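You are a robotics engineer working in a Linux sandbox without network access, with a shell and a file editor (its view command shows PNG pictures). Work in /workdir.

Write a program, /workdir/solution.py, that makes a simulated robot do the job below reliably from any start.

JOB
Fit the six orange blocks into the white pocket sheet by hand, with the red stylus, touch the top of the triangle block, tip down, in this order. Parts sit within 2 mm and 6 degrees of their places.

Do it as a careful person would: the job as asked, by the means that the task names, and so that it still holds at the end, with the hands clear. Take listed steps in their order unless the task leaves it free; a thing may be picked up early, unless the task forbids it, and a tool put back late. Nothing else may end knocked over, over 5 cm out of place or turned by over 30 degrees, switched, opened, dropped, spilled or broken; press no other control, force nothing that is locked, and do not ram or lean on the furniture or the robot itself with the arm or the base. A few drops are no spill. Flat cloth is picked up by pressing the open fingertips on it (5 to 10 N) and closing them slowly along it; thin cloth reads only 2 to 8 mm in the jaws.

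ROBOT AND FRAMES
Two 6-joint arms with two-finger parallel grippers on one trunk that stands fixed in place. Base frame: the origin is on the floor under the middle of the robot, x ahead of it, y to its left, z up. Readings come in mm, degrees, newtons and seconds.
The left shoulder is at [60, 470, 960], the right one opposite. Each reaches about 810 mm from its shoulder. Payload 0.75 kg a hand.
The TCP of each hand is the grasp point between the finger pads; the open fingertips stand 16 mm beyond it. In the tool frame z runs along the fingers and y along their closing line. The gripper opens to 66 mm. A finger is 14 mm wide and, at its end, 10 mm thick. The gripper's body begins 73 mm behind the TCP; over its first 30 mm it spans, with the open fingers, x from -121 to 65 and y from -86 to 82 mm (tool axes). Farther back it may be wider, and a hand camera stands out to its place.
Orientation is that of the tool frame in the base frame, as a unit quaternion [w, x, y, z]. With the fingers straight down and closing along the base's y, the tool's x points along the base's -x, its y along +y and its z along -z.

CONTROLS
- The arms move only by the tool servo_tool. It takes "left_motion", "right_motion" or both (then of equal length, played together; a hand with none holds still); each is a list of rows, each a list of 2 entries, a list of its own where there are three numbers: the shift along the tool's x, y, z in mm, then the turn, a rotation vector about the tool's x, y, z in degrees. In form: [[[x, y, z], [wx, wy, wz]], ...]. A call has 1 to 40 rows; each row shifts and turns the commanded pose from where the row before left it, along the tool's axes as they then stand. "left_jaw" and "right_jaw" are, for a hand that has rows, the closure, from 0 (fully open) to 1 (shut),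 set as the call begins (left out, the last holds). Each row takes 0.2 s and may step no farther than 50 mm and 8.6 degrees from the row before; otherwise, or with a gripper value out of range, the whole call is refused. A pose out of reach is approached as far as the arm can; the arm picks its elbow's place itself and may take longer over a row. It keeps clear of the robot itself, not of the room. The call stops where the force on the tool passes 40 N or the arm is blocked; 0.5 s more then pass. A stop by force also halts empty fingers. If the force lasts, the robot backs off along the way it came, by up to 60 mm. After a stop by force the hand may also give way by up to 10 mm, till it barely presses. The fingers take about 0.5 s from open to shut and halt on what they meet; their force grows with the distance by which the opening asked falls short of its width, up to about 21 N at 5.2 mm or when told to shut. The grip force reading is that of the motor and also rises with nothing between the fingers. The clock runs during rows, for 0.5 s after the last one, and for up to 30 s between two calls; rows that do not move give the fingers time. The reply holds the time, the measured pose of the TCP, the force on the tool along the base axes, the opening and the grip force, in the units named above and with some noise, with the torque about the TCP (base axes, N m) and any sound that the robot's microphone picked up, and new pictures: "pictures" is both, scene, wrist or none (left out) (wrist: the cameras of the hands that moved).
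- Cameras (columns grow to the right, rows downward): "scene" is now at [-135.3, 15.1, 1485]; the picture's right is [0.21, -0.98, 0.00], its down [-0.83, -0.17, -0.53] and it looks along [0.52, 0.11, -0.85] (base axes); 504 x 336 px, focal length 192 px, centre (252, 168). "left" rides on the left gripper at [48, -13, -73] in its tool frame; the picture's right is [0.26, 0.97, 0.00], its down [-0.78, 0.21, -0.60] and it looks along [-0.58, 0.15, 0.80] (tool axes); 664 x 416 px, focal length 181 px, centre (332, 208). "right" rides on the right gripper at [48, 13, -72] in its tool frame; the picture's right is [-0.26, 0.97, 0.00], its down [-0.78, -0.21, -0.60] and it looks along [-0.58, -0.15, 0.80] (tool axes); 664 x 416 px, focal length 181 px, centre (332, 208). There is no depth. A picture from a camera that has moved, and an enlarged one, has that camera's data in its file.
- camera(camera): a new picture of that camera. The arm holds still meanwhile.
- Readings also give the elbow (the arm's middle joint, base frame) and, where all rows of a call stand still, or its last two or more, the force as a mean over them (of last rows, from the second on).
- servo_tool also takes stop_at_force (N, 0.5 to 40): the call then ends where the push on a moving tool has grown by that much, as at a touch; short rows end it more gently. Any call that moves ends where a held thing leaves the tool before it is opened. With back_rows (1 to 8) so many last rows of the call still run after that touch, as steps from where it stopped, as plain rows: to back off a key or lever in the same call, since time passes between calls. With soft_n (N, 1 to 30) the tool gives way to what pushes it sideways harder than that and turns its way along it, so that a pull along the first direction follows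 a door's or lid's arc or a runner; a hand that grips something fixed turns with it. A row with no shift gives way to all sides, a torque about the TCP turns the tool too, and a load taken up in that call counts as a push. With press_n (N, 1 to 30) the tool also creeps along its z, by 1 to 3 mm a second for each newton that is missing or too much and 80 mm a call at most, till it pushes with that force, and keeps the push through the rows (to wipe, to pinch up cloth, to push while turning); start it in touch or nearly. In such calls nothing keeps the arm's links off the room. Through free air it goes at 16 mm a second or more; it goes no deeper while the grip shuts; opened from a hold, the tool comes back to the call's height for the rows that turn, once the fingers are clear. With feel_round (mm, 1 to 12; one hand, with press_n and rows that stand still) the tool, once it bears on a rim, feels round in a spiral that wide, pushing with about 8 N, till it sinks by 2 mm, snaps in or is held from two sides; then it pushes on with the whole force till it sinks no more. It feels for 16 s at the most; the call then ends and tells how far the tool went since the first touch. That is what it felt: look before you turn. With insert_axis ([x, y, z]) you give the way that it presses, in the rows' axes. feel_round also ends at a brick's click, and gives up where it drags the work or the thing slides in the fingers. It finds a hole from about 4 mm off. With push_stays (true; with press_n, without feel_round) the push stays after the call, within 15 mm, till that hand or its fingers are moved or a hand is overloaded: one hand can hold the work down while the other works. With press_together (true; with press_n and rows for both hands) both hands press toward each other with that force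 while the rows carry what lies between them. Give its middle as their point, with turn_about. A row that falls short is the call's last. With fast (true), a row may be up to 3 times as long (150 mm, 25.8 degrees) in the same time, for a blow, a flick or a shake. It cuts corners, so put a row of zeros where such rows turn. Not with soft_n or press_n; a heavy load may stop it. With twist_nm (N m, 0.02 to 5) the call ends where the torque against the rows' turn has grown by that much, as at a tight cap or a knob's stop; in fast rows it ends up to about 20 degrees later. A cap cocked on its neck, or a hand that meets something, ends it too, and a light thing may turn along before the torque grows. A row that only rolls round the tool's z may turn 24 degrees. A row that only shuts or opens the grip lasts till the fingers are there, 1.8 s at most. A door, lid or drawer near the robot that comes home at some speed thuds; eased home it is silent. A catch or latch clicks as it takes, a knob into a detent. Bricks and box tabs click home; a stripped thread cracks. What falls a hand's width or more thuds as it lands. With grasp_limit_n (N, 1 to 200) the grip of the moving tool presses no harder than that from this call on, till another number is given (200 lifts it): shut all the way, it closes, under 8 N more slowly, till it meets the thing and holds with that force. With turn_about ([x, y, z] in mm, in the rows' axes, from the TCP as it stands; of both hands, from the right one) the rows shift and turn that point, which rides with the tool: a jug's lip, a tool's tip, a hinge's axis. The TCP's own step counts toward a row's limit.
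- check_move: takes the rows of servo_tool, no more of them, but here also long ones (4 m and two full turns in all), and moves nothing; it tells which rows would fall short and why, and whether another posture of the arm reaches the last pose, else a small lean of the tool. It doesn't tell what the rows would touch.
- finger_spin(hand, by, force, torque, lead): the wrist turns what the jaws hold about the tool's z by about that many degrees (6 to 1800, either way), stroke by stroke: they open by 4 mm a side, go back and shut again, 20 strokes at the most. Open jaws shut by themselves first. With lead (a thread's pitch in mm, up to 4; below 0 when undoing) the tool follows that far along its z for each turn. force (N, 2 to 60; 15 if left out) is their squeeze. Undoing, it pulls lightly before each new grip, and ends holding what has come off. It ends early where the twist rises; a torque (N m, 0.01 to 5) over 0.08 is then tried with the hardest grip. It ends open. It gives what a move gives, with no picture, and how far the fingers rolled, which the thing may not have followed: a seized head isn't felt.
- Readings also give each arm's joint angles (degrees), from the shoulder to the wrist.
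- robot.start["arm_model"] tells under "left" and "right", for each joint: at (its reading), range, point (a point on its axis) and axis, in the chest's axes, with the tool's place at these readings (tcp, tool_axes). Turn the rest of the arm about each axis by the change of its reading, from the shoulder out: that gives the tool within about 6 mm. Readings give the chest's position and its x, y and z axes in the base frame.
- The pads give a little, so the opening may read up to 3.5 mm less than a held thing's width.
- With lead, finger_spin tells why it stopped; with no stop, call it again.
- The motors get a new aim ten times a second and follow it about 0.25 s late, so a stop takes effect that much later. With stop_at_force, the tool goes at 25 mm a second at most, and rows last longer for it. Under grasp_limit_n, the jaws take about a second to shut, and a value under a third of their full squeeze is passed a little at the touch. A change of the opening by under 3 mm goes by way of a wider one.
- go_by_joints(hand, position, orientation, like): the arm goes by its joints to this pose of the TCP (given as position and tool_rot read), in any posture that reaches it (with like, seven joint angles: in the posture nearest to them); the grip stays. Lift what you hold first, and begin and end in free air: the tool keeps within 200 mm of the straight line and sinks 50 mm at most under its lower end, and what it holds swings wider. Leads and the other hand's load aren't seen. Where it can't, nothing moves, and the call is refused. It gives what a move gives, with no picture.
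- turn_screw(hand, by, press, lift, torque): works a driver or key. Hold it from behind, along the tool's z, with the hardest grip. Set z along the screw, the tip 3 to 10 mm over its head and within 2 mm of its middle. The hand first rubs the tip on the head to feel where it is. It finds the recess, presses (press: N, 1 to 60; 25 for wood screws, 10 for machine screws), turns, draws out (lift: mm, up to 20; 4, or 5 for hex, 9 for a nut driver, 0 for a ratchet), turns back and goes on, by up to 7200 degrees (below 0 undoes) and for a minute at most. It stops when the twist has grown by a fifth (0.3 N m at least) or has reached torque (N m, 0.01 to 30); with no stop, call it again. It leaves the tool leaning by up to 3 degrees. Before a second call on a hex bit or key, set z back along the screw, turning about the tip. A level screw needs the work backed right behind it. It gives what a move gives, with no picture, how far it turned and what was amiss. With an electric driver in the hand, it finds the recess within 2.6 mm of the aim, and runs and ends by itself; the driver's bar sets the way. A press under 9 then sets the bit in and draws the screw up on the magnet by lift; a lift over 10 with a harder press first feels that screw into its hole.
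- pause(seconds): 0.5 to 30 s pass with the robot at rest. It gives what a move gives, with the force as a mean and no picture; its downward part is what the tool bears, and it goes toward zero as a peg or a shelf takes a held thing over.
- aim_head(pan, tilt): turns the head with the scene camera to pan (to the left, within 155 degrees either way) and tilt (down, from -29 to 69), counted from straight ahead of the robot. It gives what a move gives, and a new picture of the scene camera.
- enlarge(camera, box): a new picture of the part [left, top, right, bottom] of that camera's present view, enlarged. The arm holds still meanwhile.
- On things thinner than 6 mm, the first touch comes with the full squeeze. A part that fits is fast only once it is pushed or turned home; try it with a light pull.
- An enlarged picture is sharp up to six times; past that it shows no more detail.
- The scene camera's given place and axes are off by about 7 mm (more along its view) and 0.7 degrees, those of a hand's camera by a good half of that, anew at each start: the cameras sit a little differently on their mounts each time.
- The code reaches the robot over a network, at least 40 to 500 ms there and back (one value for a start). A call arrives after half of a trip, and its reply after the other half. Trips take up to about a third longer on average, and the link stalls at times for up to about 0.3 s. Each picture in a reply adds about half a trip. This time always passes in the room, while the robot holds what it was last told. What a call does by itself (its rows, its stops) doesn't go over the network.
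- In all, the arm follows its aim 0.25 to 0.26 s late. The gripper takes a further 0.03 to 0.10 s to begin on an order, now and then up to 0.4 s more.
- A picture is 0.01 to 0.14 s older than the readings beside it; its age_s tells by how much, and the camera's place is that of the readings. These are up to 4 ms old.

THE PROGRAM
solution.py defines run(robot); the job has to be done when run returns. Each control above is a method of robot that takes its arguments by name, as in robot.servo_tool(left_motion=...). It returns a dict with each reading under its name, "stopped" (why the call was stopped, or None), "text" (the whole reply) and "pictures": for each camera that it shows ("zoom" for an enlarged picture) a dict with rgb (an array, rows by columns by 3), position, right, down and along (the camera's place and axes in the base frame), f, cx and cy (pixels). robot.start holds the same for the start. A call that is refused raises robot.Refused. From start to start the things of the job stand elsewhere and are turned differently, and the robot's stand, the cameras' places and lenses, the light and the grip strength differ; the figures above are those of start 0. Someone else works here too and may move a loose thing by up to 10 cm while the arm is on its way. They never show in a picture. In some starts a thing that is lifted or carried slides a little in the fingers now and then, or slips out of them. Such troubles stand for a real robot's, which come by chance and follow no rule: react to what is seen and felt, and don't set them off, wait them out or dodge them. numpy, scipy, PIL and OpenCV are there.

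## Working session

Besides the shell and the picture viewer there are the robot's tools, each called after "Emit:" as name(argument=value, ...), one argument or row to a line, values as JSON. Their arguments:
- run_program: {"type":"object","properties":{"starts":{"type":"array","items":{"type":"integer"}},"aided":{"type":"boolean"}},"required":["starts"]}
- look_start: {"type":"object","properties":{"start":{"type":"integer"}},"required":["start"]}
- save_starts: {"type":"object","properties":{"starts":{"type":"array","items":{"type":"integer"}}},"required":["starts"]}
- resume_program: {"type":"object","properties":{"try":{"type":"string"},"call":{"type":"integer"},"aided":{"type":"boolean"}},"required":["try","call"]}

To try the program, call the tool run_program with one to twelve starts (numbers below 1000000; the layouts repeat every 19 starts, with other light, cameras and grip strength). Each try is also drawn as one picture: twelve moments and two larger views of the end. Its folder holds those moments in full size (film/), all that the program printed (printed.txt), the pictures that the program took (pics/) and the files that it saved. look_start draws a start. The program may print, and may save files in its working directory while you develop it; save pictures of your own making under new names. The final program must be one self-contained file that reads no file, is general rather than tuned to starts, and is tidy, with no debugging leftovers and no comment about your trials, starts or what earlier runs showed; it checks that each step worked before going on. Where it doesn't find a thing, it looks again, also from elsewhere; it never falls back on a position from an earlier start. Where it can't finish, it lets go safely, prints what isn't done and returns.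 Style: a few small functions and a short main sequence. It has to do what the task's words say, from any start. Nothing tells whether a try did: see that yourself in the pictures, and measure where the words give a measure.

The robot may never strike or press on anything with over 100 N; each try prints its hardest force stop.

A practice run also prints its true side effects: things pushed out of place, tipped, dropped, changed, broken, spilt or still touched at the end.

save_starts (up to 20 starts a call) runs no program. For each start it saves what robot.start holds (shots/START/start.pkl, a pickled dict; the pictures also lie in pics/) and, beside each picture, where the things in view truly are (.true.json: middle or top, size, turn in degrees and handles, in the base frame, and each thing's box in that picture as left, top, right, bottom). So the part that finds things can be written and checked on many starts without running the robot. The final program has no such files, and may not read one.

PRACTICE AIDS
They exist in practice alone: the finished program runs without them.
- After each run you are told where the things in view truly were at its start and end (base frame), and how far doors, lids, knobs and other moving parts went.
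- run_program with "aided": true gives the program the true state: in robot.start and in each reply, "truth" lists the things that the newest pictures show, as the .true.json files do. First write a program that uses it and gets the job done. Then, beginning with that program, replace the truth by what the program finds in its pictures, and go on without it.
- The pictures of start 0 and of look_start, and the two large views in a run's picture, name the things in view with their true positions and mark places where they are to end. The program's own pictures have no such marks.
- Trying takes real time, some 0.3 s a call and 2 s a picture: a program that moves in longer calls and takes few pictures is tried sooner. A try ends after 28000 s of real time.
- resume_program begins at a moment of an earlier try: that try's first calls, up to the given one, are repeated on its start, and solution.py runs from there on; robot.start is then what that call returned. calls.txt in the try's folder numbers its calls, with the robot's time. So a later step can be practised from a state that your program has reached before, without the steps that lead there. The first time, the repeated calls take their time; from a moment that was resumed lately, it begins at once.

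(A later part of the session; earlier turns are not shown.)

```bash
cd /workdir && cat dev/p5_plan.py; cat dev/build.sh; cat dev/harness.py; cat dev/replay.py
```

```text
# ---------------------------------------------------------------- planning

def lattice(xs, ys, zs, pitch=14):
    axes = [np.linspace(a, b, int(np.ceil((b - a) / pitch)) + 1) for a, b in (xs, ys, zs)]
    return np.stack(np.meshgrid(*axes), -1).reshape(-1, 3)


# The gripper's rail, camera, bracket and wrist, as points in the tool frame.
BODY = np.vstack([lattice((-40, 45), (-88, 88), (-100, -73)), lattice((37, 65), (-27, 27), (-86, -60)),
                  lattice((-121, -51), (-26, 26), (-115, -73)), lattice((-35, 35), (-35, 35), (-200, -115), 24)])
MARGINS = (0.5, 2, 3.5, 5, 8, 16)
GRIP_HEIGHT = POCKET_DEPTH + 2.5
# Tilt and roll of the hand in degrees, and how much higher than usual it grips.
EASY_LEANS = [(tilt, 0, 0) for tilt in range(-8, 33, 8)]
BOLD_LEANS = list(itertools.product(range(-16, 49, 8), (0, -12, 12), (0, 2.5)))

# A grasp: the tool's pose in the thing's frame, the thing's width in the jaws, and a cost.
Grasp = namedtuple("Grasp", "arm pose width cost")
# A transfer: take the thing with this grasp and opening, and bring it to this pose.
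Transfer = namedtuple("Transfer", "cost name grasp opening target")


def finger_points(gap):
    backs = np.array([0, 4, 8, 13, 19, 26, 34, 44, 55, 70, 85])
    return np.array([(x, side * (gap / 2 + y), 16 - back) for back in backs for side in (-1, 1)
                     for x in np.linspace(-3.5 - 0.36 * min(back, 55), 10.5 + 0.42 * min(back, 55), 4)
                     for y in (0, 4 + 0.43 * min(back, 55))])


def obstacles(room, without):
    """Everything to keep clear of: its pose, its outline and its height above the table."""
    things = [(room.sheet, SHEET, SHEET_HEIGHT)] + [(room.case, *part) for part in KEEP_OUT]
    if room.tray is not None:
        things.append((room.tray, TRAY, TRAY_RIM))
    if room.stand is not None:
        things.append((room.stand, arc(STAND_RADIUS + 1, 12), STAND_FLOOR))
        things.append((room.stand, arc(TUBE_RADIUS + 1, 12), STAND_FLOOR + TUBE_HEIGHT))
        if without != "stylus":
            things.append((room.stand, arc(BORE_RADIUS + 2, 12), STAND_FLOOR + STYLUS_LENGTH))
    return things + [(pose, SHAPES[name].outline, pose[2, 3] + BLOCK_HEIGHT - room.table)
                     for name, pose in room.blocks().items() if name != without]


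class Ground:
    """Height maps of the obstacles, one for each margin by which they are widened."""

    def __init__(self, room, without=None):
        self.origin, self.attempts = np.array([0, -700, room.table]), room.attempts
        self.maps = {margin: np.zeros((1400, 1000), np.uint8) for margin in MARGINS}
        for pose, outline, height in sorted(obstacles(room, without), key=lambda thing: thing[2]):
            for margin, heights in self.maps.items():
                corners = carry(pose, at_height(grown(outline, margin), 0)) - self.origin
                cv2.fillConvexPoly(heights, np.int32(corners[:, :2].round()), round(height))

    def headroom(self, poses, points, margin):
        """For each pose, the least height of these points above what is under them."""
        x, y, z = np.moveaxis(poses[:, :3, :3] @ points.T + (poses[:, :3, 3] - self.origin)[..., None], 1, 0)
        return (z - self.maps[margin][np.int32(y + 0.5).clip(0, 1399), np.int32(x + 0.5).clip(0, 999)]).min(1)

    def repeats(self, grasp, pose):
        """A cost for grasps like those tried at the same place before, so that others get their turn."""
        gaps = [twist(inv(tool) @ pose @ grasp.pose) for arm, tool in self.attempts if arm is grasp.arm]
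        return 3 * sum(norm(gap[:3]) < 10 and norm(gap[3:]) < 12 * DEG for gap in gaps)

    def costs(self, grasp, poses, spare, lift=25):
        """How awkward a grasp is on a thing at these poses; infinite out of reach or in a clash."""
        tools, arm = np.reshape(poses, (-1, 4, 4)) @ grasp.pose, grasp.arm
        costs = np.full(len(tools), np.inf)
        fine = arm.reaches(tools) & arm.reaches(raised(tools, lift))
        if fine.any():
            tools, fingers = tools[fine], finger_points(grasp.width + spare)
            clashes = np.array([self.headroom(tools, fingers, margin) < 0.7 for margin in MARGINS[:4]])
            _, _, elbow, _, bend, spin = arm.posture(tools).T / DEG
            awkward = ((35 - elbow).clip(0) / 8) ** 2 + ((28 - bend).clip(0) / 8) ** 2 + abs(spin) / 200
            blocked = clashes[0] | (self.headroom(tools, BODY, 8) < 8)
            costs[fine] = np.where(blocked, np.inf, grasp.cost + awkward + 1.5 * clashes.sum(0))
        return costs


def block_grasps(name, arms, leans):
    """Grasps along each grip line, with the hand tilted about that line and rolled across it."""
    shape, grasps = SHAPES[name], []
    lines = [(angle, 0) for angle in shape.firm_grips] + [(angle, 6) for angle in shape.corner_grips]
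    for (angle, cost), flip in itertools.product(lines, (-90, 90)):
        turn = flat(0, 0, 0, (angle + flip) * DEG)
        x, y, _ = carry(inv(turn), at_height(shape.outline, 0)).T
        contacts = x[y > y.max() - 0.1], x[y < y.min() + 0.1]
        middle = (max(map(min, contacts)) + min(map(max, contacts))) / 2
        for arm, (tilt, roll, higher) in itertools.product(arms, leans):
            height = GRIP_HEIGHT + higher + 7 * abs(np.sin(tilt * DEG))
            tips = frame((middle, (y.max() + y.min()) / 2, height), (roll * DEG, 0, 0))
            pose = turn @ tips @ pointing(tilt * DEG) @ frame(-FINGER_TIP)
            grasps.append(Grasp(arm, pose, np.ptp(y), cost + higher + (tilt / 16) ** 2 + abs(roll) / 2))
    return grasps


def taking(ground, grasp, pose):
    """The cost of taking a block with this grasp, and the opening to do it with."""
    cost, spare = min((ground.costs(grasp, pose, spare)[0] + extra, spare) for spare, extra in ((14, 0), (7, 2)))
    return cost + ground.repeats(grasp, pose), grasp.width + spare


def turned(pose, count):
    return np.array([pose @ flat(0, 0, 0, 2 * np.pi * k / count) for k in range(count)])


def free_spots(room, ground, name):
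    """Poses on the tray and on the sheet's margins where a block can wait."""
    spots = [room.sheet @ flat(x, y, 0) for x in (-35, 35) for y in (-78, 78)]
    if room.tray is not None:
        spots += [room.tray @ frame(point) for point in lattice((-64, 64), (-39, 39), (TRAY_FLOOR,) * 2, 40)]
    spots = np.vstack([turned(spot, 18) for spot in spots])
    return spots[ground.headroom(spots, around(at_height(SHAPES[name].outline, 0), 4)[0], 8) > -7]


def cheapest(options):
    return min((option for option in options if option and option.cost < np.inf),
               key=lambda option: option.cost, default=None)


def transfers(room, name, leans, relayed):
    """Ways to bring a block to its pocket, or to a spot from where a second grasp can do that."""
    ground, grasps = Ground(room, name), block_grasps(name, room.arms, leans)
    targets = turned(room.pocket(name), SHAPES[name].folds)
    remaining = 0
    if relayed:
        spots = free_spots(room, ground, name)
        finals = [(ground.costs(grasp, targets, 10).min(), grasp) for grasp in grasps]
        limit = min(cost for cost, _ in finals) + 4
        targets, remaining = spots, np.min([cost + ground.costs(grasp, spots, 14) for cost, grasp in finals
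                                            if cost <= limit], axis=0) + 4
    for grasp in grasps:
        cost, opening = taking(ground, grasp, room.loose[name])
        if cost < np.inf and len(targets):
            costs = cost + ground.costs(grasp, targets, 10) + remaining
            costs += norm((targets - room.pocket(name))[:, :2, 3], axis=1) / 500
            yield Transfer(costs.min(), name, grasp, opening, targets[costs.argmin()])


def plan_blocks(room):
    """The easiest next transfer; relays and bold grasps are weighed only while nothing is easy."""
    best = None
    for leans, relayed, enough in ((EASY_LEANS, False, 6), (EASY_LEANS, True, 16),
                                   (BOLD_LEANS, False, 16), (BOLD_LEANS, True, np.inf)):
        best = cheapest([option for name in room.loose for option in transfers(room, name, leans, relayed)] + [best])
        if best and best.cost < enough:
            break
    return best


def plan_stylus(room):
    """The easiest way to take the stylus to the triangle, there upright if that is in reach."""
    if room.stylus is None:
        return None
    ground, options = Ground(room, "stylus"), []
    spins, tops = turned(room.stylus, 60), turned(raised(room.pocket("triangle"), BLOCK_HEIGHT), 60)
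    for arm, tilt, height, slant in itertools.product(room.arms, range(24, 73, 4), (72, 84), (0, 15)):
        pose = frame((0, 0, height)) @ pointing(tilt * DEG) @ frame((-FINGER_TIP[0], 0, -8))
        grasp = Grasp(arm, pose, STYLUS_WIDTH, ((tilt - 36) / 16) ** 2 + height / 100 + slant / 2)
        targets = tops @ about_y(-slant * DEG)
        takes, touches = ground.costs(grasp, spins, 24, 50), ground.costs(grasp, targets, 0)
        spin = spins[takes.argmin()]
        cost, turn = takes.min() + touches.min() + ground.repeats(grasp, spin), inv(room.stylus) @ spin
        options.append(Transfer(cost, "stylus", grasp._replace(pose=turn @ pose), grasp.width + 24,
                                targets[touches.argmin()] @ inv(turn)))
    return cheapest(options)
#!/bin/bash
cd /workdir/dev
if [ "$1" = final ]; then cat p[1-6]_*.py | grep -v '#D$' > ../solution.py
else cat p[1-6]_*.py $1 harness.py > ../solution.py; fi
python3 -m py_compile ../solution.py && wc -l ../solution.py
# development only: logging, recording and drawing
import pickle as _pk, time as _time, os as _os
np.set_printoptions(precision=2, suppress=True, linewidth=200)
_calls = []
DRAW = False
def log(*a):
    if DRAW: print("[%d]" % len(_calls), *a)
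    else:
        with open("log.txt", "a") as f: print("[%d]" % len(_calls), *a, file=f)
def draw(view, model, seen, tag):
    if not DRAW: return
    _pk.dump((len(_calls), seen, view.pose, view.hidden), open("/workdir/tmp/draw/%03d_%s.pkl" % (len(_calls), tag), "wb"))
    im = np.uint8(np.clip(np.exp(view.light / 130) - 60, 0, 255))
    im = np.dstack([im, im, np.uint8(np.clip(im - view.orange * .5 - view.red, 0, 255))])
    im[view.hidden > 0, 0] = np.maximum(im[view.hidden > 0, 0], 90)
    im = cv2.resize(im, None, fx=2, fy=2, interpolation=cv2.INTER_CUBIC)
    for u in view.pixels(seen, model(seen)[0]).clip(-999, 9999): cv2.circle(im, tuple(np.int32((u * 2 + .5) * 8)), 10, (0, 255, 0), -1, cv2.LINE_AA, 3)
    cv2.imwrite("/workdir/tmp/draw/%03d_%s.png" % (len(_calls), tag), im)
class _Recorder:
    def __init__(s, robot): s._r = robot; s.start = robot.start; s.Refused = robot.Refused; s.truth = None
    def __getattr__(s, name):
        def call(**k):
            r = getattr(s._r, name)(**k)
            if r.get("truth"): s.truth = r["truth"]
            rec = dict(r); rec["pictures"] = {c: {**p, "rgb": cv2.imencode(".png", p["rgb"])[1]} for c, p in r.get("pictures", {}).items()}
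            _calls.append((name, k, rec))
            if r.get("stopped"): log("STOPPED", r["stopped"])
            return r
        return call
_run = run
def run(robot):
    t = _time.time()
    try: _run(_Recorder(robot))
    finally:
        print("real time %.0f s, calls %d, pictures %d" % (_time.time() - t, len(_calls), sum(len(c[2]["pictures"]) for c in _calls)))
        if not getattr(robot, "replay", False) is True: _pk.dump((robot.start, _calls), open("calls.pkl", "wb"))
import sys,pickle,cv2,os,glob,shutil
sys.path.insert(0,'/workdir');import solution as S
run=glob.glob('/workdir/runs/%s*'%sys.argv[1])[0]
start,calls=pickle.load(open(run+'/calls.pkl','rb'))
class R:
    replay=True;Refused=type('Refused',(Exception,),{})
    def __init__(s):s.start=start;s.i=0
    def __getattr__(s,name):
        def call(**k):
            if s.i>=len(calls) or calls[s.i][0]!=name: print('replay diverges at',s.i,name);os._exit(0)
            r=dict(calls[s.i][2]);s.i+=1
            r['pictures']={c:{**p,'rgb':cv2.imdecode(p['rgb'],1)} for c,p in r['pictures'].items()};return r
        return call
shutil.rmtree('/workdir/tmp/draw',True);os.makedirs('/workdir/tmp/draw');S.DRAW=True
S.run(R())
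```

```bash
cd /workdir && cat dev/p6_skills.py
```

```text
# ---------------------------------------------------------------- moving and looking

def travel(arm, goal, ground):
    """Rise, cross and sink to a pose, going no higher than it takes to clear everything."""
    last = arm.posture(goal)
    way = np.array([arm.tool(between(arm.joints, last, share)) for share in np.linspace(0, 1, 60)])
    lack = 11 - ground.headroom(way, np.vstack([BODY, finger_points(arm.gap), arm.load]), 16)
    level = (way[:, 2, 3] + lack)[lack > 0].max(initial=0)
    for pose in (arm.tool(), goal):
        if pose[2, 3] < level - 1:
            arm.move(raised(pose, level - pose[2, 3]))
    arm.move(goal)


def parking(arm):
    return frame(arm.shoulder + [250, 0, 70]) @ pointing(0)


def park(room, arm):
    travel(arm, parking(arm), Ground(room))
    arm.anchor()


def viewpoint(room, arm, place, height, turn):
    """A pose in reach from which the hand's camera sees a place on the table."""
    way = (place - arm.shoulder)[:2]
    x, y = arm.shoulder[:2] + way * min(1 - 60 / norm(way), 590 / norm(way))
    return flat(x, y, room.table + height, np.arctan2(way[1], way[0]) + turn * DEG) @ pointing(15 * DEG)


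def see_fingertips(arm):
    """Find where the camera sits on the hand, from the fingertips before a light ground."""
    view = arm.look(carry(arm.tool(), FINGER_TIP + at_height(rectangle(60, arm.gap + 50), -10)))
    view.hidden[:] = 0
    model = fingers_model(arm.gap)
    guesses = [inv(arm.eye()) @ frame(FINGER_TIP + [0, 0, z]) for z in range(-12, 13, 2)]
    starts = [seen for _, seen in scan(view, relief(view, 25), model, guesses, 14, 0.5)[:2]]
    return arm.calibrate(view, model, lambda errors: inv(arm.eye(errors)) @ frame(FINGER_TIP), starts, 0.5)


def see_sheet(room, arm, span=15):
    """Correct the arm's errors by the sheet, which is searched for within the span."""
    view = arm.look(carry(room.sheet, at_height(grown(SHEET, 5 + span / 2), 0)))
    view.hide_colour(np.minimum(view.orange, view.red))
    guesses = [inv(view.pose) @ room.sheet @ flat(0, 0, z * span / 4, yaw * DEG)
               for yaw in np.arange(-span / 5, span / 5 + 1, 1.5) for z in (-1, 0, 1)]
    starts = [None] + [seen for _, seen in scan(view, relief(view, 10), sheet_sketch, guesses, span, 2.0)[:2]]

    def seen_with(errors):
        return inv(arm.tool(errors=errors) @ arm.eye(errors)) @ room.sheet
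    return arm.calibrate(view, sheet_model, seen_with, starts, 0.65)


def see_block(arm, name, pose, span):
    """Where a block that is expected near this pose lies, by the hand's camera."""
    view = arm.look(ball(raised(pose, 9)[:3, 3], 32 + span))
    guesses = [pose @ flat(0, 0, 0, yaw * DEG) for yaw in range(-12, 13, 4)]
    share, found = match(view, view.orange, block_corners(name), guesses, span, spread(5, 5, 4, 2, 2, 8))
    log("  see %s %.2f" % (name, share), (found - pose)[:3, 3], twist(inv(pose) @ found)[3:] / DEG)  #D
    draw(view, solid(block_corners(name)), inv(view.pose) @ found, "blk")  #D
    if share < 0.6:
        raise Trouble(f"the {name} block is not where it was seen")
    return found


def see_stylus(arm, pose, span):
    """Where the stylus stands, by the hand's camera."""
    view = arm.look(np.vstack([ball(raised(pose, z)[:3, 3], 15 + span) for z in (25, 95)]))
    share, found = match(view, view.red, stylus_corners(True), [pose], span, spread(5, 5, 2, 1, 1, 0.01))
    log("  see stylus %.2f" % share, (found - pose)[:3, 3], twist(inv(pose) @ found)[3:] / DEG)  #D
    draw(view, solid(stylus_corners(True)), inv(view.pose) @ found, "sty")  #D
    if share < 0.55:
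        raise Trouble("the stylus is not where it was seen")
    return found


def see_stand(arm, pose, span):
    """Where the empty stand is, by the hand's camera."""
    view = arm.look(ball(raised(pose, 12)[:3, 3], 35 + span))
    view.hide(arm.tool() @ arm.held(), rings((3, 0), (8, 17), (8, STYLUS_LENGTH)))
    starts = [inv(view.pose) @ pose @ frame(shift) for shift in lattice((-span, span), (-span, span), (0, 0), 4)]
    best = best_of(fit(view, view.light, stand_model, start, spread(5, 5, 3, 0.5, 0.5, 0.01), reach=8, signed=False)
                   for start in starts)
    log("  see stand %.2f" % best.share, (view.pose @ best.seen - pose)[:3, 3])  #D
    draw(view, stand_model, best.seen, "stand")  #D
    if best.share < 0.5:
        raise Trouble("the stand is not where it was seen")
    return view.pose @ best.seen


def see_held(room, arm, name):
    """Find the thing between the fingers anew, since it may have slid."""
    corners = stylus_corners() if name == "stylus" else block_corners(name)
    view = arm.look(np.vstack([ball(point, 12) for point in carry(arm.tool() @ arm.held(), corners)]))
    for other, pose in room.blocks().items():
        if name not in (other, "stylus"):
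            view.hide(pose, block_corners(other))
    image = view.red if name == "stylus" else view.orange
    starts = [inv(view.pose) @ raised(view.pose @ arm.in_view, -slide) for slide in (0, 4, 8)]
    best = best_of(fit(view, image, solid(corners), start, spread(3, 3, 3, 5, 5, 5), reach=reach)
                   for start in starts for reach in (8, 40))
    log("  held %s %.2f gap %.1f" % (name, best.share, arm.gap), twist(inv(arm.in_view) @ best.seen) / [1, 1, 1, DEG, DEG, DEG])  #D
    draw(view, solid(corners), best.seen, "held")  #D
    if best.share < 0.55 or arm.gap < 6:
        raise Trouble(f"the {name} is not in the fingers")
    arm.hold(arm.eye() @ best.seen, corners)


def learn_errors(room, arm):
    """Learn the errors of the arm and of its camera's mount."""
    arm.grip(44)
    fingertips = sheets = 0
    for height, turn in ((170, 0), (150, 25), (150, -25), (190, 10), (140, -10)):
        travel(arm, viewpoint(room, arm, room.sheet[:3, 3], height, turn), Ground(room))
        fingertips += see_fingertips(arm)
        sheets += see_sheet(room, arm, 60)
        if min(fingertips, sheets) >= 2:
            break
    park(room, arm)
    log("errors", arm.errors[:6] / DEG, arm.errors[6:12], arm.errors[12:] / DEG)  #D
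    if not (fingertips and sheets):
        raise Trouble(f"the {arm.side} hand's camera does not make out its fingers and the sheet")


def look_round(room):
    """Survey the table with the head; search with the hands for what that does not show."""
    room.survey()
    for arm in room.arms[::-1]:
        for y in (0.8, 0.4, 0.0):
            if not room.all_seen():
                log("LOOKOUT", arm.side, y)  #D
                travel(arm, viewpoint(room, arm, np.array([380, y * arm.shoulder[1], 0]), 220, 0), Ground(room))
                room.find_things(arm, arm.look())
        if norm((arm.tool() - parking(arm))[:3, 3]) > 50:
            park(room, arm)


# ---------------------------------------------------------------- handling

def close_on(arm, grasp, pose, corners):
    """Sink from just above a thing and grip it."""
    goal = pose @ grasp.pose
    arm.sink(goal)
    short = (arm.tool() - goal)[2, 3]
    log("  sunk", (arm.tool() - goal)[:3, 3])  #D
    if short > 2:
        arm.sink(raised(goal, 0.5 - short))
        log("  sunk", (arm.tool() - goal)[:3, 3])  #D
    if (arm.tool() - goal)[2, 3] > 3.5:
        raise Trouble("the fingers landed on something")
    arm.grip(0)
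    log("  gripped gap %.1f of %.1f" % (arm.gap, grasp.width), (arm.tool() - goal)[:3, 3])  #D
    if not -6 < arm.gap - grasp.width < 3:
        raise Trouble("the fingers did not close as planned")
    arm.hold(inv(arm.tool()) @ pose, corners)
    arm.origin = arm.joints, arm.held()


def origin(arm):
    """The pose that the held thing was taken from."""
    joints, held = arm.origin
    return arm.tool(joints) @ held


def let_go(arm, grasp):
    arm.grip(max(arm.gap + 4, grasp.width + 10))
    arm.hold(None)
    arm.move(raised(arm.tool(), 30), 10)


def bring(room, arm, name, target, height):
    travel(arm, raised(target, height) @ inv(arm.held()), Ground(room, name))


def hover(room, arm, name, target, height, within):
    """Hold the thing just over its place, by where it now lies in the fingers."""
    see_held(room, arm, name)
    arm.settle(raised(target, height) @ inv(arm.held()), within)


def hover_on_sheet(room, arm, name, target, height, within):
    if not (see_sheet(room, arm) or see_sheet(room, arm, 30)):
        raise Trouble("the sheet is not where it was seen")
    hover(room, arm, name, target, height, within)


def press(arm, target, depth):
    """Aim the held thing so far below its place; give how high above that place it comes to rest."""
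    arm.sink(raised(target, -depth) @ inv(arm.held()))
    log("  pressed", depth, twist(inv(target) @ arm.tool() @ arm.held()) / [1, 1, 1, DEG, DEG, DEG])  #D
    return (arm.tool() @ arm.held() - target)[2, 3]


def take_block(room, transfer):
    name, grasp = transfer.name, transfer.grasp
    arm, pose = grasp.arm, room.loose[name]
    arm.grip(transfer.opening)
    travel(arm, raised(pose @ grasp.pose, 35), Ground(room))
    for span, within in ((18, 4), (5, 2)):
        pose = see_block(arm, name, pose, span)
        arm.settle(raised(pose @ grasp.pose, 14), within)
    close_on(arm, grasp, pose, block_corners(name))
    see_held(room, arm, name)


def insert(room, arm, name, target):
    """Press the block into its pocket; where it stays on the rim, lift it and aim anew."""
    hover_on_sheet(room, arm, name, target, POCKET_DEPTH + 6, 3)
    for _ in range(6):
        hover_on_sheet(room, arm, name, target, POCKET_DEPTH + 3.5, 1.0)
        if press(arm, target, 2.5) < 3:
            return
        arm.move(raised(target, POCKET_DEPTH + 7) @ inv(arm.held()), 5)
    raise Trouble(f"the {name} block does not go into its pocket")


def move_block(room, transfer):
    """Bring a block to its pocket, or to the spot where it waits for another grasp."""
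    name, arm, target = transfer.name, transfer.grasp.arm, transfer.target
    take_block(room, transfer)
    bring(room, arm, name, target, 28)
    if norm((target - room.pocket(name))[:3, 3]) < 1:
        insert(room, arm, name, target)
    else:
        see_sheet(room, arm)
        hover(room, arm, name, target, 8, 2.5)
        press(arm, target, 3)
    room.loose[name] = target


def take_stylus(room, transfer):
    grasp, pose = transfer.grasp, room.stylus
    arm, above = grasp.arm, STYLUS_LENGTH + 18 - grasp.pose[2, 3]
    arm.grip(transfer.opening)
    travel(arm, raised(pose @ grasp.pose, above + 10), Ground(room))
    for span, height in ((18, above), (5, 10)):
        pose = see_stylus(arm, pose, span)
        arm.settle(raised(pose @ grasp.pose, height), 2)
    close_on(arm, grasp, pose, stylus_corners())
    arm.move(raised(arm.tool(), TUBE_HEIGHT + 18), 5)
    see_held(room, arm, "stylus")


def touch(room, arm, target):
    """Set the tip of the stylus on the triangle block: the arm stays behind its aim once it is there."""
    bring(room, arm, "stylus", target, 25)
    for height in (12, 6):
        hover_on_sheet(room, arm, "stylus", target, height, 2.5)
    for depth in (5, 8, 11):
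        if press(arm, target, depth) + depth > 5:
            room.robot.pause(seconds=1.5)
            return
    raise Trouble("the stylus met nothing")


def put_back(room, arm):
    """Set the stylus into the bore of its stand."""
    pose = origin(arm)
    bring(room, arm, "stylus", pose, TUBE_HEIGHT + 25)
    for span, height in ((8, 14), (4, 6), (4, 6), (4, 6)):
        pose = see_stand(arm, pose, span)
        hover(room, arm, "stylus", pose, TUBE_HEIGHT + height, 1.5)
        if height < 10:
            if press(arm, pose, 1) < 15:
                return
            arm.move(raised(pose, TUBE_HEIGHT + 14) @ inv(arm.held()), 5)
    raise Trouble("the stylus does not go into its stand")


def use_stylus(room, transfer):
    arm = transfer.grasp.arm
    take_stylus(room, transfer)
    if not room.touched:
        touch(room, arm, transfer.target)
        room.touched = True
    put_back(room, arm)


def take_back(room, arm, name):
    """Set a thing that is still in the fingers down where it was taken from."""
    if len(arm.load) and arm.gap > 6:
        clear = TUBE_HEIGHT + 15 if name == "stylus" else 15
        bring(room, arm, name, origin(arm), clear + 10)
        arm.settle(raised(origin(arm), clear) @ inv(arm.held()), 2)
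        press(arm, origin(arm), 1)


def tried(room, action, *arguments):
    """Whether a step went through; if not, say why."""
    try:
        action(*arguments)
    except (Trouble, room.robot.Refused) as trouble:
        log("TROUBLE", trouble)  #D
        print("Trouble:", trouble)
        return False
    return True


# ---------------------------------------------------------------- the job

def get_ready(room):
    for arm in room.arms:
        arm.move(parking(arm))
    room.survey()
    for arm in room.arms:
        learn_errors(room, arm)


def next_step(room):
    """Move the next block or, once all sit, use the stylus; end with the hand empty and parked."""
    plan, action = (plan_stylus, use_stylus) if len(room.seated) == len(SHAPES) else (plan_blocks, move_block)
    transfer = plan(room)
    if transfer is None:
        raise Trouble("nothing that is left can be seen and reached")
    arm, pose = transfer.grasp.arm, room.loose.get(transfer.name, room.stylus)
    log("PLAN", transfer.name, arm.side, "cost %.1f tilt %.0f" % (transfer.cost, np.arccos(-transfer.grasp.pose[2, 2]) / DEG), transfer.target[:3, 3])  #D
    room.attempts.append((arm, pose @ transfer.grasp.pose))
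    if not tried(room, action, room, transfer):
        tried(room, take_back, room, arm, transfer.name)
    tried(room, let_go, arm, transfer.grasp)
    tried(room, park, room, arm)


def run(robot):
    room = Room(robot, [Arm(robot, side) for side in ("left", "right")])
    try:
        get_ready(room)
        look_round(room)
        while room.undone() and len(room.attempts) < 30:
            next_step(room)
            look_round(room)
    except (Trouble, robot.Refused) as trouble:
        print("Stopped:", trouble)
    print("Not done: " + ", ".join(room.undone()) if room.undone() else "Done.")
```

```bash
cd /workdir && cat tmp/lib.py tmp/m.py tmp/g.py tmp/c.py tmp/st.py; ls runs; ls tmp/draw13 | head -100; cat runs/016_start13/log.txt | head -150
```

```text
import sys,pickle,cv2,glob,numpy as np,functools
sys.path.insert(0,'/workdir');import solution as S;from solution import *
@functools.lru_cache(3)
def load(run):return pickle.load(open(glob.glob('/workdir/runs/%s*'%run)[0]+'/calls.pkl','rb'))
def pic(run,n):
    p=dict(list(load(run)[1][n-1][2]['pictures'].values())[0]);p['rgb']=cv2.imdecode(p['rgb'],1);return p
import sys,cv2,numpy as np,glob
# montage: m.py cols width files...
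cols,w=int(sys.argv[1]),int(sys.argv[2]);ims=[]
for f in sys.argv[3:]:
    f=f if '/' in f else sorted(glob.glob('/workdir/tmp/draw/%s*png'%f))[-1]
    im=cv2.imread(f);im=cv2.resize(im,(w,int(w*.63)),interpolation=cv2.INTER_AREA);cv2.putText(im,f.split('/')[-1][:14],(4,14),0,.45,(0,255,255),1);ims.append(im)
while len(ims)%cols:ims.append(ims[0]*0)
cv2.imwrite('/workdir/tmp/a.png',np.vstack([np.hstack(ims[i:i+cols]) for i in range(0,len(ims),cols)]))
import sys,pickle,cv2,glob,numpy as np
# g.py RUN cols width calls...  -> raw pictures montage
run=glob.glob('/workdir/runs/%s*'%sys.argv[1])[0];start,calls=pickle.load(open(run+'/calls.pkl','rb'))
cols,w=int(sys.argv[2]),int(sys.argv[3]);ims=[]
for n in sys.argv[4:]:
    p=list(calls[int(n)-1][2]['pictures'].values())[0];im=cv2.imdecode(p['rgb'],1)[...,::-1]
    im=np.ascontiguousarray(cv2.resize(im,(w,int(w*.63)),interpolation=cv2.INTER_CUBIC));cv2.putText(im,n,(4,14),0,.5,(0,255,255),1);ims.append(im)
while len(ims)%cols:ims.append(ims[0]*0)
cv2.imwrite('/workdir/tmp/a.png',np.vstack([np.hstack(ims[i:i+cols]) for i in range(0,len(ims),cols)]))
import sys,pickle,glob,numpy as np
np.set_printoptions(precision=2,suppress=True,linewidth=200)
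start,calls=pickle.load(open(glob.glob('/workdir/runs/%s*'%sys.argv[1])[0]+'/calls.pkl','rb'));h=sys.argv[2]
for i in range(int(sys.argv[3]),int(sys.argv[4])+1):
    n,k,r=calls[i-1]
    if h+'_position' in r: print(i,n,len(k.get(h+'_motion',[])),r['time_s'],r[h+'_position'],'F',r[h+'_wrist_force'],'gap',r[h+'_finger_gap'],r[h+'_grip_force'],r.get('sound',''),r['stopped'] or '')
import sys,glob,re
for d in sorted(glob.glob('/workdir/runs/%s*'%sys.argv[1])):
    print(d.split('/')[-1],end=': ');out=''
    for l in open(d+'/log.txt'):
        if 'PLAN' in l:w=l.split();out+=' |%s %s%s'%(w[2][:4],w[3][0],w[7])
        m=re.search(r'pressed (\S+) \[ *(\S+) +(\S+) +(\S+)',l)
        if m and m[1]!='3':out+=' (%.1f %.1f %.1f)'%tuple(map(float,m.groups()[1:]))
        if 'TROUBLE' in l:out+=' !'+l.split()[0]+' '.join(l.split()[2:9])
        if 'LOOKOUT' in l:out+=' LOOK'
    print(out)
002_start1
003_start0
004_start0
005_start0
006_start0
007_start0
008_start0
009_start0
010_start0
011_start0
012_start0
013_start0
013_start8
014_start0
015_start0
015_start4
016_start13
016_start17
016_start5
016_start9
009_sty.pkl
009_sty.png
012_cal.pkl
012_cal.png
013_cal.pkl
013_cal.png
015_cal.pkl
015_cal.png
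016_cal.pkl
016_cal.png
021_cal.pkl
021_cal.png
022_cal.pkl
022_cal.png
024_cal.pkl
024_cal.png
025_cal.pkl
025_cal.png
032_sty.pkl
032_sty.png
035_blk.pkl
035_blk.png
037_blk.pkl
037_blk.png
041_held.pkl
041_held.png
044_cal.pkl
044_cal.png
045_held.pkl
045_held.png
047_cal.pkl
047_cal.png
048_held.pkl
048_held.png
059_sty.pkl
059_sty.png
063_blk.pkl
063_blk.png
065_blk.pkl
065_blk.png
070_held.pkl
070_held.png
074_cal.pkl
074_cal.png
075_held.pkl
075_held.png
077_cal.pkl
077_cal.png
078_held.pkl
078_held.png
090_sty.pkl
090_sty.png
093_blk.pkl
093_blk.png
095_blk.pkl
095_blk.png
100_held.pkl
100_held.png
104_cal.pkl
104_cal.png
105_held.pkl
105_held.png
107_cal.pkl
107_cal.png
108_held.pkl
108_held.png
112_cal.pkl
112_cal.png
113_held.pkl
113_held.png
126_sty.pkl
126_sty.png
129_blk.pkl
129_blk.png
131_blk.pkl
131_blk.png
135_held.pkl
135_held.png
139_cal.pkl
139_cal.png
140_held.pkl
140_held.png
142_cal.pkl
142_cal.png
143_held.pkl
143_held.png
156_sty.pkl
156_sty.png
159_blk.pkl
159_blk.png
161_blk.pkl
161_blk.png
165_held.pkl
165_held.png
168_cal.pkl
168_cal.png
169_held.pkl
169_held.png
179_sty.pkl
179_sty.png
[6] sheet share 1.00
[6]   tray 1.48 [333.95 -93.1  745.44]
[8]   semicircle 0.99 [241.51 -14.37 744.96] yaw -101.7 lean 3.9 next 0.54
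[8]   trapezoid 0.99 [ 447.51 -216.72  744.7 ] yaw -149.1 lean 0.4 next 0.54
[8]   diamond 0.98 [297.57 -93.91 748.94] yaw 174.7 lean 1.2 next 0.51
[8]   triangle 0.96 [ 247.71 -211.33  744.92] yaw 97.0 lean 2.0 next 0.53
[8]   pentagon 0.92 [356.08 -34.4  748.64] yaw 52.4 lean 0.8 next 0.53
[8]   square 0.88 [367.09 -93.62 749.03] yaw 5.9 lean 2.0 next 0.39
[9]   stylus 1.00 [484.97 -65.43 753.43]
[9] survey: sheet [355.26 146.45 757.44] -89.60 seated [] loose ['diamond', 'pentagon', 'semicircle', 'square', 'trapezoid', 'triangle']
[12]   calib left share 0.82 [0.82 0.82] [-0. -0. -0.] [-0.  0.  0.]
[13]   calib left share 1.00 [1. 1. 1.] [-0.98  0.93 -3.85] [-1.05  0.19 -0.67]
[15]   calib left share 0.84 [0.84 0.84] [ 0.05 -0.01 -0.02] [0.04 0.01 0.05]
[16]   calib left share 1.00 [1. 1. 1.] [ 0.23  0.43 -0.18] [0.18 0.01 0.13]
[18] errors [ 0.16 -0.23 -0.13 -1.4  -0.09  1.53] [-0.21  3.74 -6.47  5.71 -5.11 -2.24] [ 0.25 -0.09 -0.14]
[21]   calib right share 0.77 [0.77 0.77] [0. 0. 0.] [-0.  0. -0.]
[22]   calib right share 0.91 [0.26 0.91 0.91] [-1.95  5.36 -4.19] [-0.01 -2.53  4.  ]
[24]   calib right share 0.86 [0.86 0.86] [ 0.03  0.03 -0.07] [ 0.04 -0.    0.01]
[25]   calib right share 0.89 [0.89 0.89 0.89] [-0.5  -0.38 -0.07] [0.04 0.19 0.08]
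[27] errors [ 0.62  0.17 -0.28 -1.24 -0.96 -3.35] [-1.95 -0.02 -5.37  1.75 -0.69 -7.66] [ 0.31 -0.05 -0.15]
[29] sheet share 1.00
[29]   tray 1.50 [333.92 -93.14 745.44]
[31]   trapezoid 0.99 [ 447.68 -216.69  744.63] yaw -148.6 lean 0.3 next 0.53
[31]   semicircle 0.98 [241.39 -14.76 744.99] yaw -102.5 lean 3.8 next 0.54
[31]   diamond 0.98 [297.59 -93.92 748.93] yaw 174.7 lean 1.2 next 0.51
[31]   triangle 0.97 [ 247.72 -211.29  744.93] yaw 97.0 lean 2.0 next 0.53
[31]   pentagon 0.92 [356.08 -34.42 748.64] yaw 52.4 lean 0.8 next 0.53
[31]   square 0.89 [367.05 -93.57 749.09] yaw 6.0 lean 2.0 next 0.38
[32]   stylus 1.00 [485.14 -65.46 753.42]
[32] survey: sheet [355.26 146.45 757.44] -89.60 seated [] loose ['diamond', 'pentagon', 'semicircle', 'square', 'trapezoid', 'triangle']
[32] PLAN pentagon right cost 0.6 tilt 8 [319.75  76.2  751.44]
[35]   see pentagon 1.00 [-1.36 -0.13 -1.17] [ 0.02 -0.43 -0.43]
[36]    settle 1.46 0.08 [-0.08  0.07 -0.13 -0.03 -0.13 -0.25]
[37]   see pentagon 0.97 [ 0.27 -0.09  0.2 ] [-0.03 -0.34  0.05]
[38]    settle 0.39 1.16 [ 0.08 -0.04 -0.19 -0.22  0.26  0.23]
[39]   sunk [-0.22 -0.17  0.22]
[40]   gripped gap 36.8 of 38.0 [-0.01 -1.03  0.24]
[41]   held pentagon 0.98 gap 36.8 [-0.57 -0.9  -0.06 -0.51 -0.13  0.11]
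[44]   calib right share 0.90 [0.9 0.9 0.9] [0.62 0.4  1.45] [-0.04  0.05  0.04]
[45]   held pentagon 1.00 gap 36.8 [ 0.11  0.01 -0.49  0.21  0.81 -0.01]
[46]    settle 1.30 2.37 [ 0.04 -0.27  0.1  -0.   -0.22 -0.06]
[47]   calib right share 0.85 [0.85 0.85 0.85] [-0.18  0.26  0.14] [0.01 0.04 0.01]
[48]   held pentagon 1.00 gap 36.8 [-0.06 -0.03  0.1  -0.4  -0.31 -0.12]
[49]    settle 0.74 1.03 [ 0.    0.36 -0.55 -0.22  0.43  0.07]
[50]   pressed 2.5 [ 0.33  0.59 -1.05 -0.1  -0.23  0.16]
[56] sheet share 1.00
[56]   sits? pentagon share 0.95 xy 1.4 z 1.3
[56]   tray 1.50 [333.91 -93.11 745.44]
[58]   trapezoid 0.99 [ 447.7  -216.69  744.62] yaw -148.4 lean 0.1 next 0.5
[58]   diamond 0.98 [297.64 -93.93 748.87] yaw 174.7 lean 1.2 next 0.51
[58]   semicircle 0.98 [241.37 -14.69 745.  ] yaw -102.3 lean 3.6 next 0.55
[58]   triangle 0.96 [ 247.76 -211.25  744.93] yaw 97.0 lean 1.9 next 0.51
[58]   square 0.85 [367.11 -93.7  749.  ] yaw 5.8 lean 2.3 next 0.42
[59]   stylus 0.97 [485.26 -65.43 753.42]
[59] survey: sheet [355.13 146.21 757.44] -89.58 seated ['pentagon'] loose ['diamond', 'semicircle', 'square', 'trapezoid', 'triangle']
[59] PLAN diamond left cost 2.0 tilt 8 [390.61 216.47 751.44]
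[63]   see diamond 0.99 [-3.37 -1.94  1.51] [ 0.47  0.23 -0.13]
[64]    settle 1.34 0.25 [-0.13  0.15 -0.32  0.12  0.04 -0.18]
[65]   see diamond 1.00 [-0.35 -0.29 -0.01] [-0.01 -0.02 -0.05]
[66]    settle 2.29 3.98 [ 0.07 -0.05 -0.65 -0.18  0.28  0.4 ]
[67]    settle 0.32 1.29 [ 0.05  0.28 -0.33 -0.12  0.23 -0.14]
[68]   sunk [-0.04 -0.63  0.88]
[69]   gripped gap 25.3 of 26.3 [ 0.04 -0.54  2.48]
[70]   held diamond 1.00 gap 25.3 [ 1.09 -0.14  2.01 -0.28  0.09  0.26]
[74]   calib left share 0.92 [0.92 0.92 0.92] [-0.9   0.8  -0.39] [-0.31  0.49 -0.03]
[75]   held diamond 1.00 gap 25.3 [ 0.04 -0.13 -0.35  0.16  0.41 -0.2 ]
[76]    settle 1.40 0.97 [ 0.03  0.   -0.27 -0.28  0.18  0.53]
[77]   calib left share 0.91 [0.91 0.91 0.91] [-0.02 -0.25  0.16] [-0.01 -0.02  0.01]
[78]   held diamond 1.00 gap 25.3 [ 0.01  0.03  0.13  0.02 -0.31  0.1 ]
[79]    settle 0.64 0.21 [ 0.05  0.23 -0.34  0.02  0.44 -0.42]
[80]   pressed 2.5 [-0.98 -0.34 -0.35 -0.1   0.38  0.17]
[86] sheet share 1.00
[86]   sits? diamond share 0.80 xy 1.5 z 0.9
[86]   sits? pentagon share 0.95 xy 1.5 z 1.5
[86]   tray 1.50 [333.85 -93.11 745.44]
[89]   semicircle 1.00 [241.36 -14.65 745.02] yaw -102.3 lean 3.5 next 0.53
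[89]   trapezoid 0.97 [ 447.45 -216.68  744.74] yaw -149.0 lean 0.3 next 0.5
[89]   triangle 0.95 [ 247.65 -211.37  744.99] yaw 96.9 lean 2.3 next 0.44
[89]   square 0.87 [367.07 -93.6  749.06] yaw 6.0 lean 2.1 next 0.42
[90]   stylus 0.98 [485.41 -65.45 753.42]
[90] survey: sheet [355.03 146.39 757.44] -89.51 seated ['diamond', 'pentagon'] loose ['semicircle', 'square', 'trapezoid', 'triangle']
[90] PLAN square left cost 4.5 tilt 16 [318.44 216.08 751.44]
[93]   see square 0.76 [ 0.35 -1.49  0.84] [-1.23  0.11  0.11]
[94]    settle 1.86 2.57 [-0.1   0.08 -0.62  0.23  0.2  -0.24]
[95]   see square 0.72 [0.16 0.15 0.18] [-0.87 -0.    0.03]
[96]    settle 3.17 4.73 [-0.   -0.13 -0.53 -0.09 -0.05 -0.18]
[97]    settle 1.54 2.43 [ 0.06  0.27 -0.15 -0.03  0.34  0.31]
[98]   sunk [-0.43  0.09  0.09]
[99]   gripped gap 32.8 of 34.0 [-0.06 -0.69 -0.28]
[100]   held square 0.82 gap 32.8 [-0.06 -0.47  0.68  1.98  0.06 -0.  ]
[104]   calib left share 0.97 [0.97 0.97 0.97] [-0.63  0.7   0.59] [0.05 0.2  0.  ]
[105]   held square 0.98 gap 32.8 [-0.01  0.11 -0.27  0.06  0.03  0.14]
[106]    settle 1.10 1.29 [ 0.02 -0.01 -0.36  0.19  0.44 -0.22]
[107]   calib left share 0.98 [0.98 0.98 0.98] [ 0.05  0.05 -0.15] [ 0.   -0.01 -0.01]
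[108]   held square 0.98 gap 32.8 [-0.    0.08  0.05 -0.07 -0.07 -0.01]
[109]    settle 0.65 0.09 [-0.03 -0.07  0.13 -0.18 -0.1  -0.03]
[110]   pressed 2.5 [ 1.48 -0.05  4.52 -0.32 -0.26  0.11]
[112]   calib left share 0.97 [0.97 0.97 0.97] [-0.8   0.76  0.31] [-0.01  0.01  0.03]
[113]   held square 0.98 gap 32.8 [ 0.03  0.08  0.1   0.32 -0.18  0.03]
[114]    settle 1.08 0.85 [ 0.12  0.01 -0.28  0.16  0.35 -0.18]
[115]    settle 0.26 0.27 [-0.04  0.09 -0.11  0.15  0.05  0.01]
[116]   pressed 2.5 [ 0.34  0.31  0.22 -0.14 -0.22  0.25]
[122] sheet share 1.00
[122]   sits? square share 0.74 xy 1.5 z 1.7
[122]   sits? diamond share 0.77 xy 1.5 z 0.8
[122]   sits? pentagon share 0.95 xy 1.4 z 1.3
[122]   tray 1.49 [333.83 -93.12 745.44]
[125]   semicircle 1.00 [241.41 -14.51 745.01] yaw -102.0 lean 3.5 next 0.55
[125]   trapezoid 0.98 [ 447.52 -216.66  744.77] yaw -148.6 lean 0.4 next 0.51
[125]   triangle 0.96 [ 247.72 -211.29  744.94] yaw 97.1 lean 2.0 next 0.44
[126]   stylus 1.00 [485.14 -65.42 753.43]
[126] survey: sheet [356.3  145.25 757.44] -89.67 seated ['diamond', 'pentagon', 'square'] loose ['semicircle', 'trapezoid', 'triangle']
[126] PLAN trapezoid right cost 5.5 tilt 24 [320.3  145.04 751.44]
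[129]   see trapezoid 0.89 [-2.32 -0.64 -1.65] [-0.55  0.22 -0.09]
[130]    settle 0.76 0.23 [ 0.07  0.22 -0.28 -0.22  0.3   0.36]
[131]   see trapezoid 0.89 [0.34 0.02 0.16] [0.04 0.02 0.04]
[132]    settle 0.10 0.50 [-0.06 -0.19  0.21  0.03 -0.29  0.01]
[133]   sunk [-0.09 -0.02  0.22]
[134]   gripped gap 39.6 of 40.9 [ 0.1  -0.01 -0.27]
[135]   held trapezoid 0.95 gap 39.6 [ 0.07  0.29  0.77 -0.05 -0.08 -0.03]
[139]   calib right share 0.92 [0.92 0.92 0.92] [ 0.35 -0.65  0.22] [ 0.24 -0.1   0.05]
[140]   held trapezoid 0.96 gap 39.6 [ 0.05 -0.23 -0.01 -0.15  0.14 -0.08]
[141]    settle 2.25 2.03 [-0.03  0.32 -0.98  0.22  0.38 -0.32]
[142]   calib right share 0.87 [0.87 0.87 0.87] [-0.22 -0.02 -0.22] [ 0.    0.04 -0.  ]
[143]   held trapezoid 1.00 gap 39.6 [-0.02 -0.24  0.13 -0.01 -0.1   0.17]
[144]    settle 2.32 2.86 [-0.03 -0.29  0.2   0.12 -0.64  0.13]
[145]    settle 1.12 2.78 [ 0.06  0.55 -0.7  -0.1   0.76  0.04]
[146]    settle 0.38 1.54 [ 0.09 -0.37  0.55 -0.37 -0.46  0.35]
[147]   pressed 2.5 [-0.57  0.62 -0.9   0.44  0.14  0.03]
[153] sheet share 1.00
[153]   sits? square share 0.79 xy 1.6 z 1.8
[153]   sits? diamond share 0.77 xy 1.5 z 0.8
[153]   sits? trapezoid share 0.86 xy 0.7 z 0.3
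[153]   sits? pentagon share 0.94 xy 1.3 z 1.4
[153]   tray 1.49 [333.84 -93.12 745.44]
[155]   semicircle 1.00 [241.41 -14.5  745.01] yaw -102.0 lean 3.5 next 0.41
[155]   triangle 0.97 [ 247.82 -211.28  744.94] yaw 97.1 lean 2.1 next 0.45
[156]   stylus 1.00 [485.15 -65.47 753.42]
[156] survey: sheet [356.26 145.27 757.44] -89.68 seated ['diamond', 'pentagon', 'square', 'trapezoid'] loose ['semicircle', 'triangle']
[156] PLAN triangle right cost 4.7 tilt 0 [332.96 -29.13 749.44]
[159]   see triangle 1.00 [ 0.37  1.51 -1.71] [-0.37 -1.03  0.49]
[160]    settle 0.38 0.20 [-0.1  -0.05  0.03  0.11  0.03 -0.24]
[161]   see triangle 1.00 [0.33 0.03 0.19] [-0.16 -0.02  0.02]
[162]    settle 0.60 0.37 [ 0.1  -0.02 -0.09 -0.05  0.1   0.16]
[163]   sunk [ 0.07 -0.27 -0.13]
[164]   gripped gap 34.1 of 35.3 [-0.37  0.46 -0.61]
[165]   held triangle 1.00 gap 34.1 [ 0.71  0.09 -0.13 -0.15  0.24  1.92]
[168]   calib right share 0.84 [0.84 0.84 0.84] [-0.33  1.15 -0.18] [-0.25 -0.02 -0.06]
[169]   held triangle 1.00 gap 34.1 [-0.35  0.12  0.41  0.07  0.03  0.17]
[170]    settle 0.78 0.90 [ 0.11  0.2  -0.59 -0.24  0.61  0.08]
```

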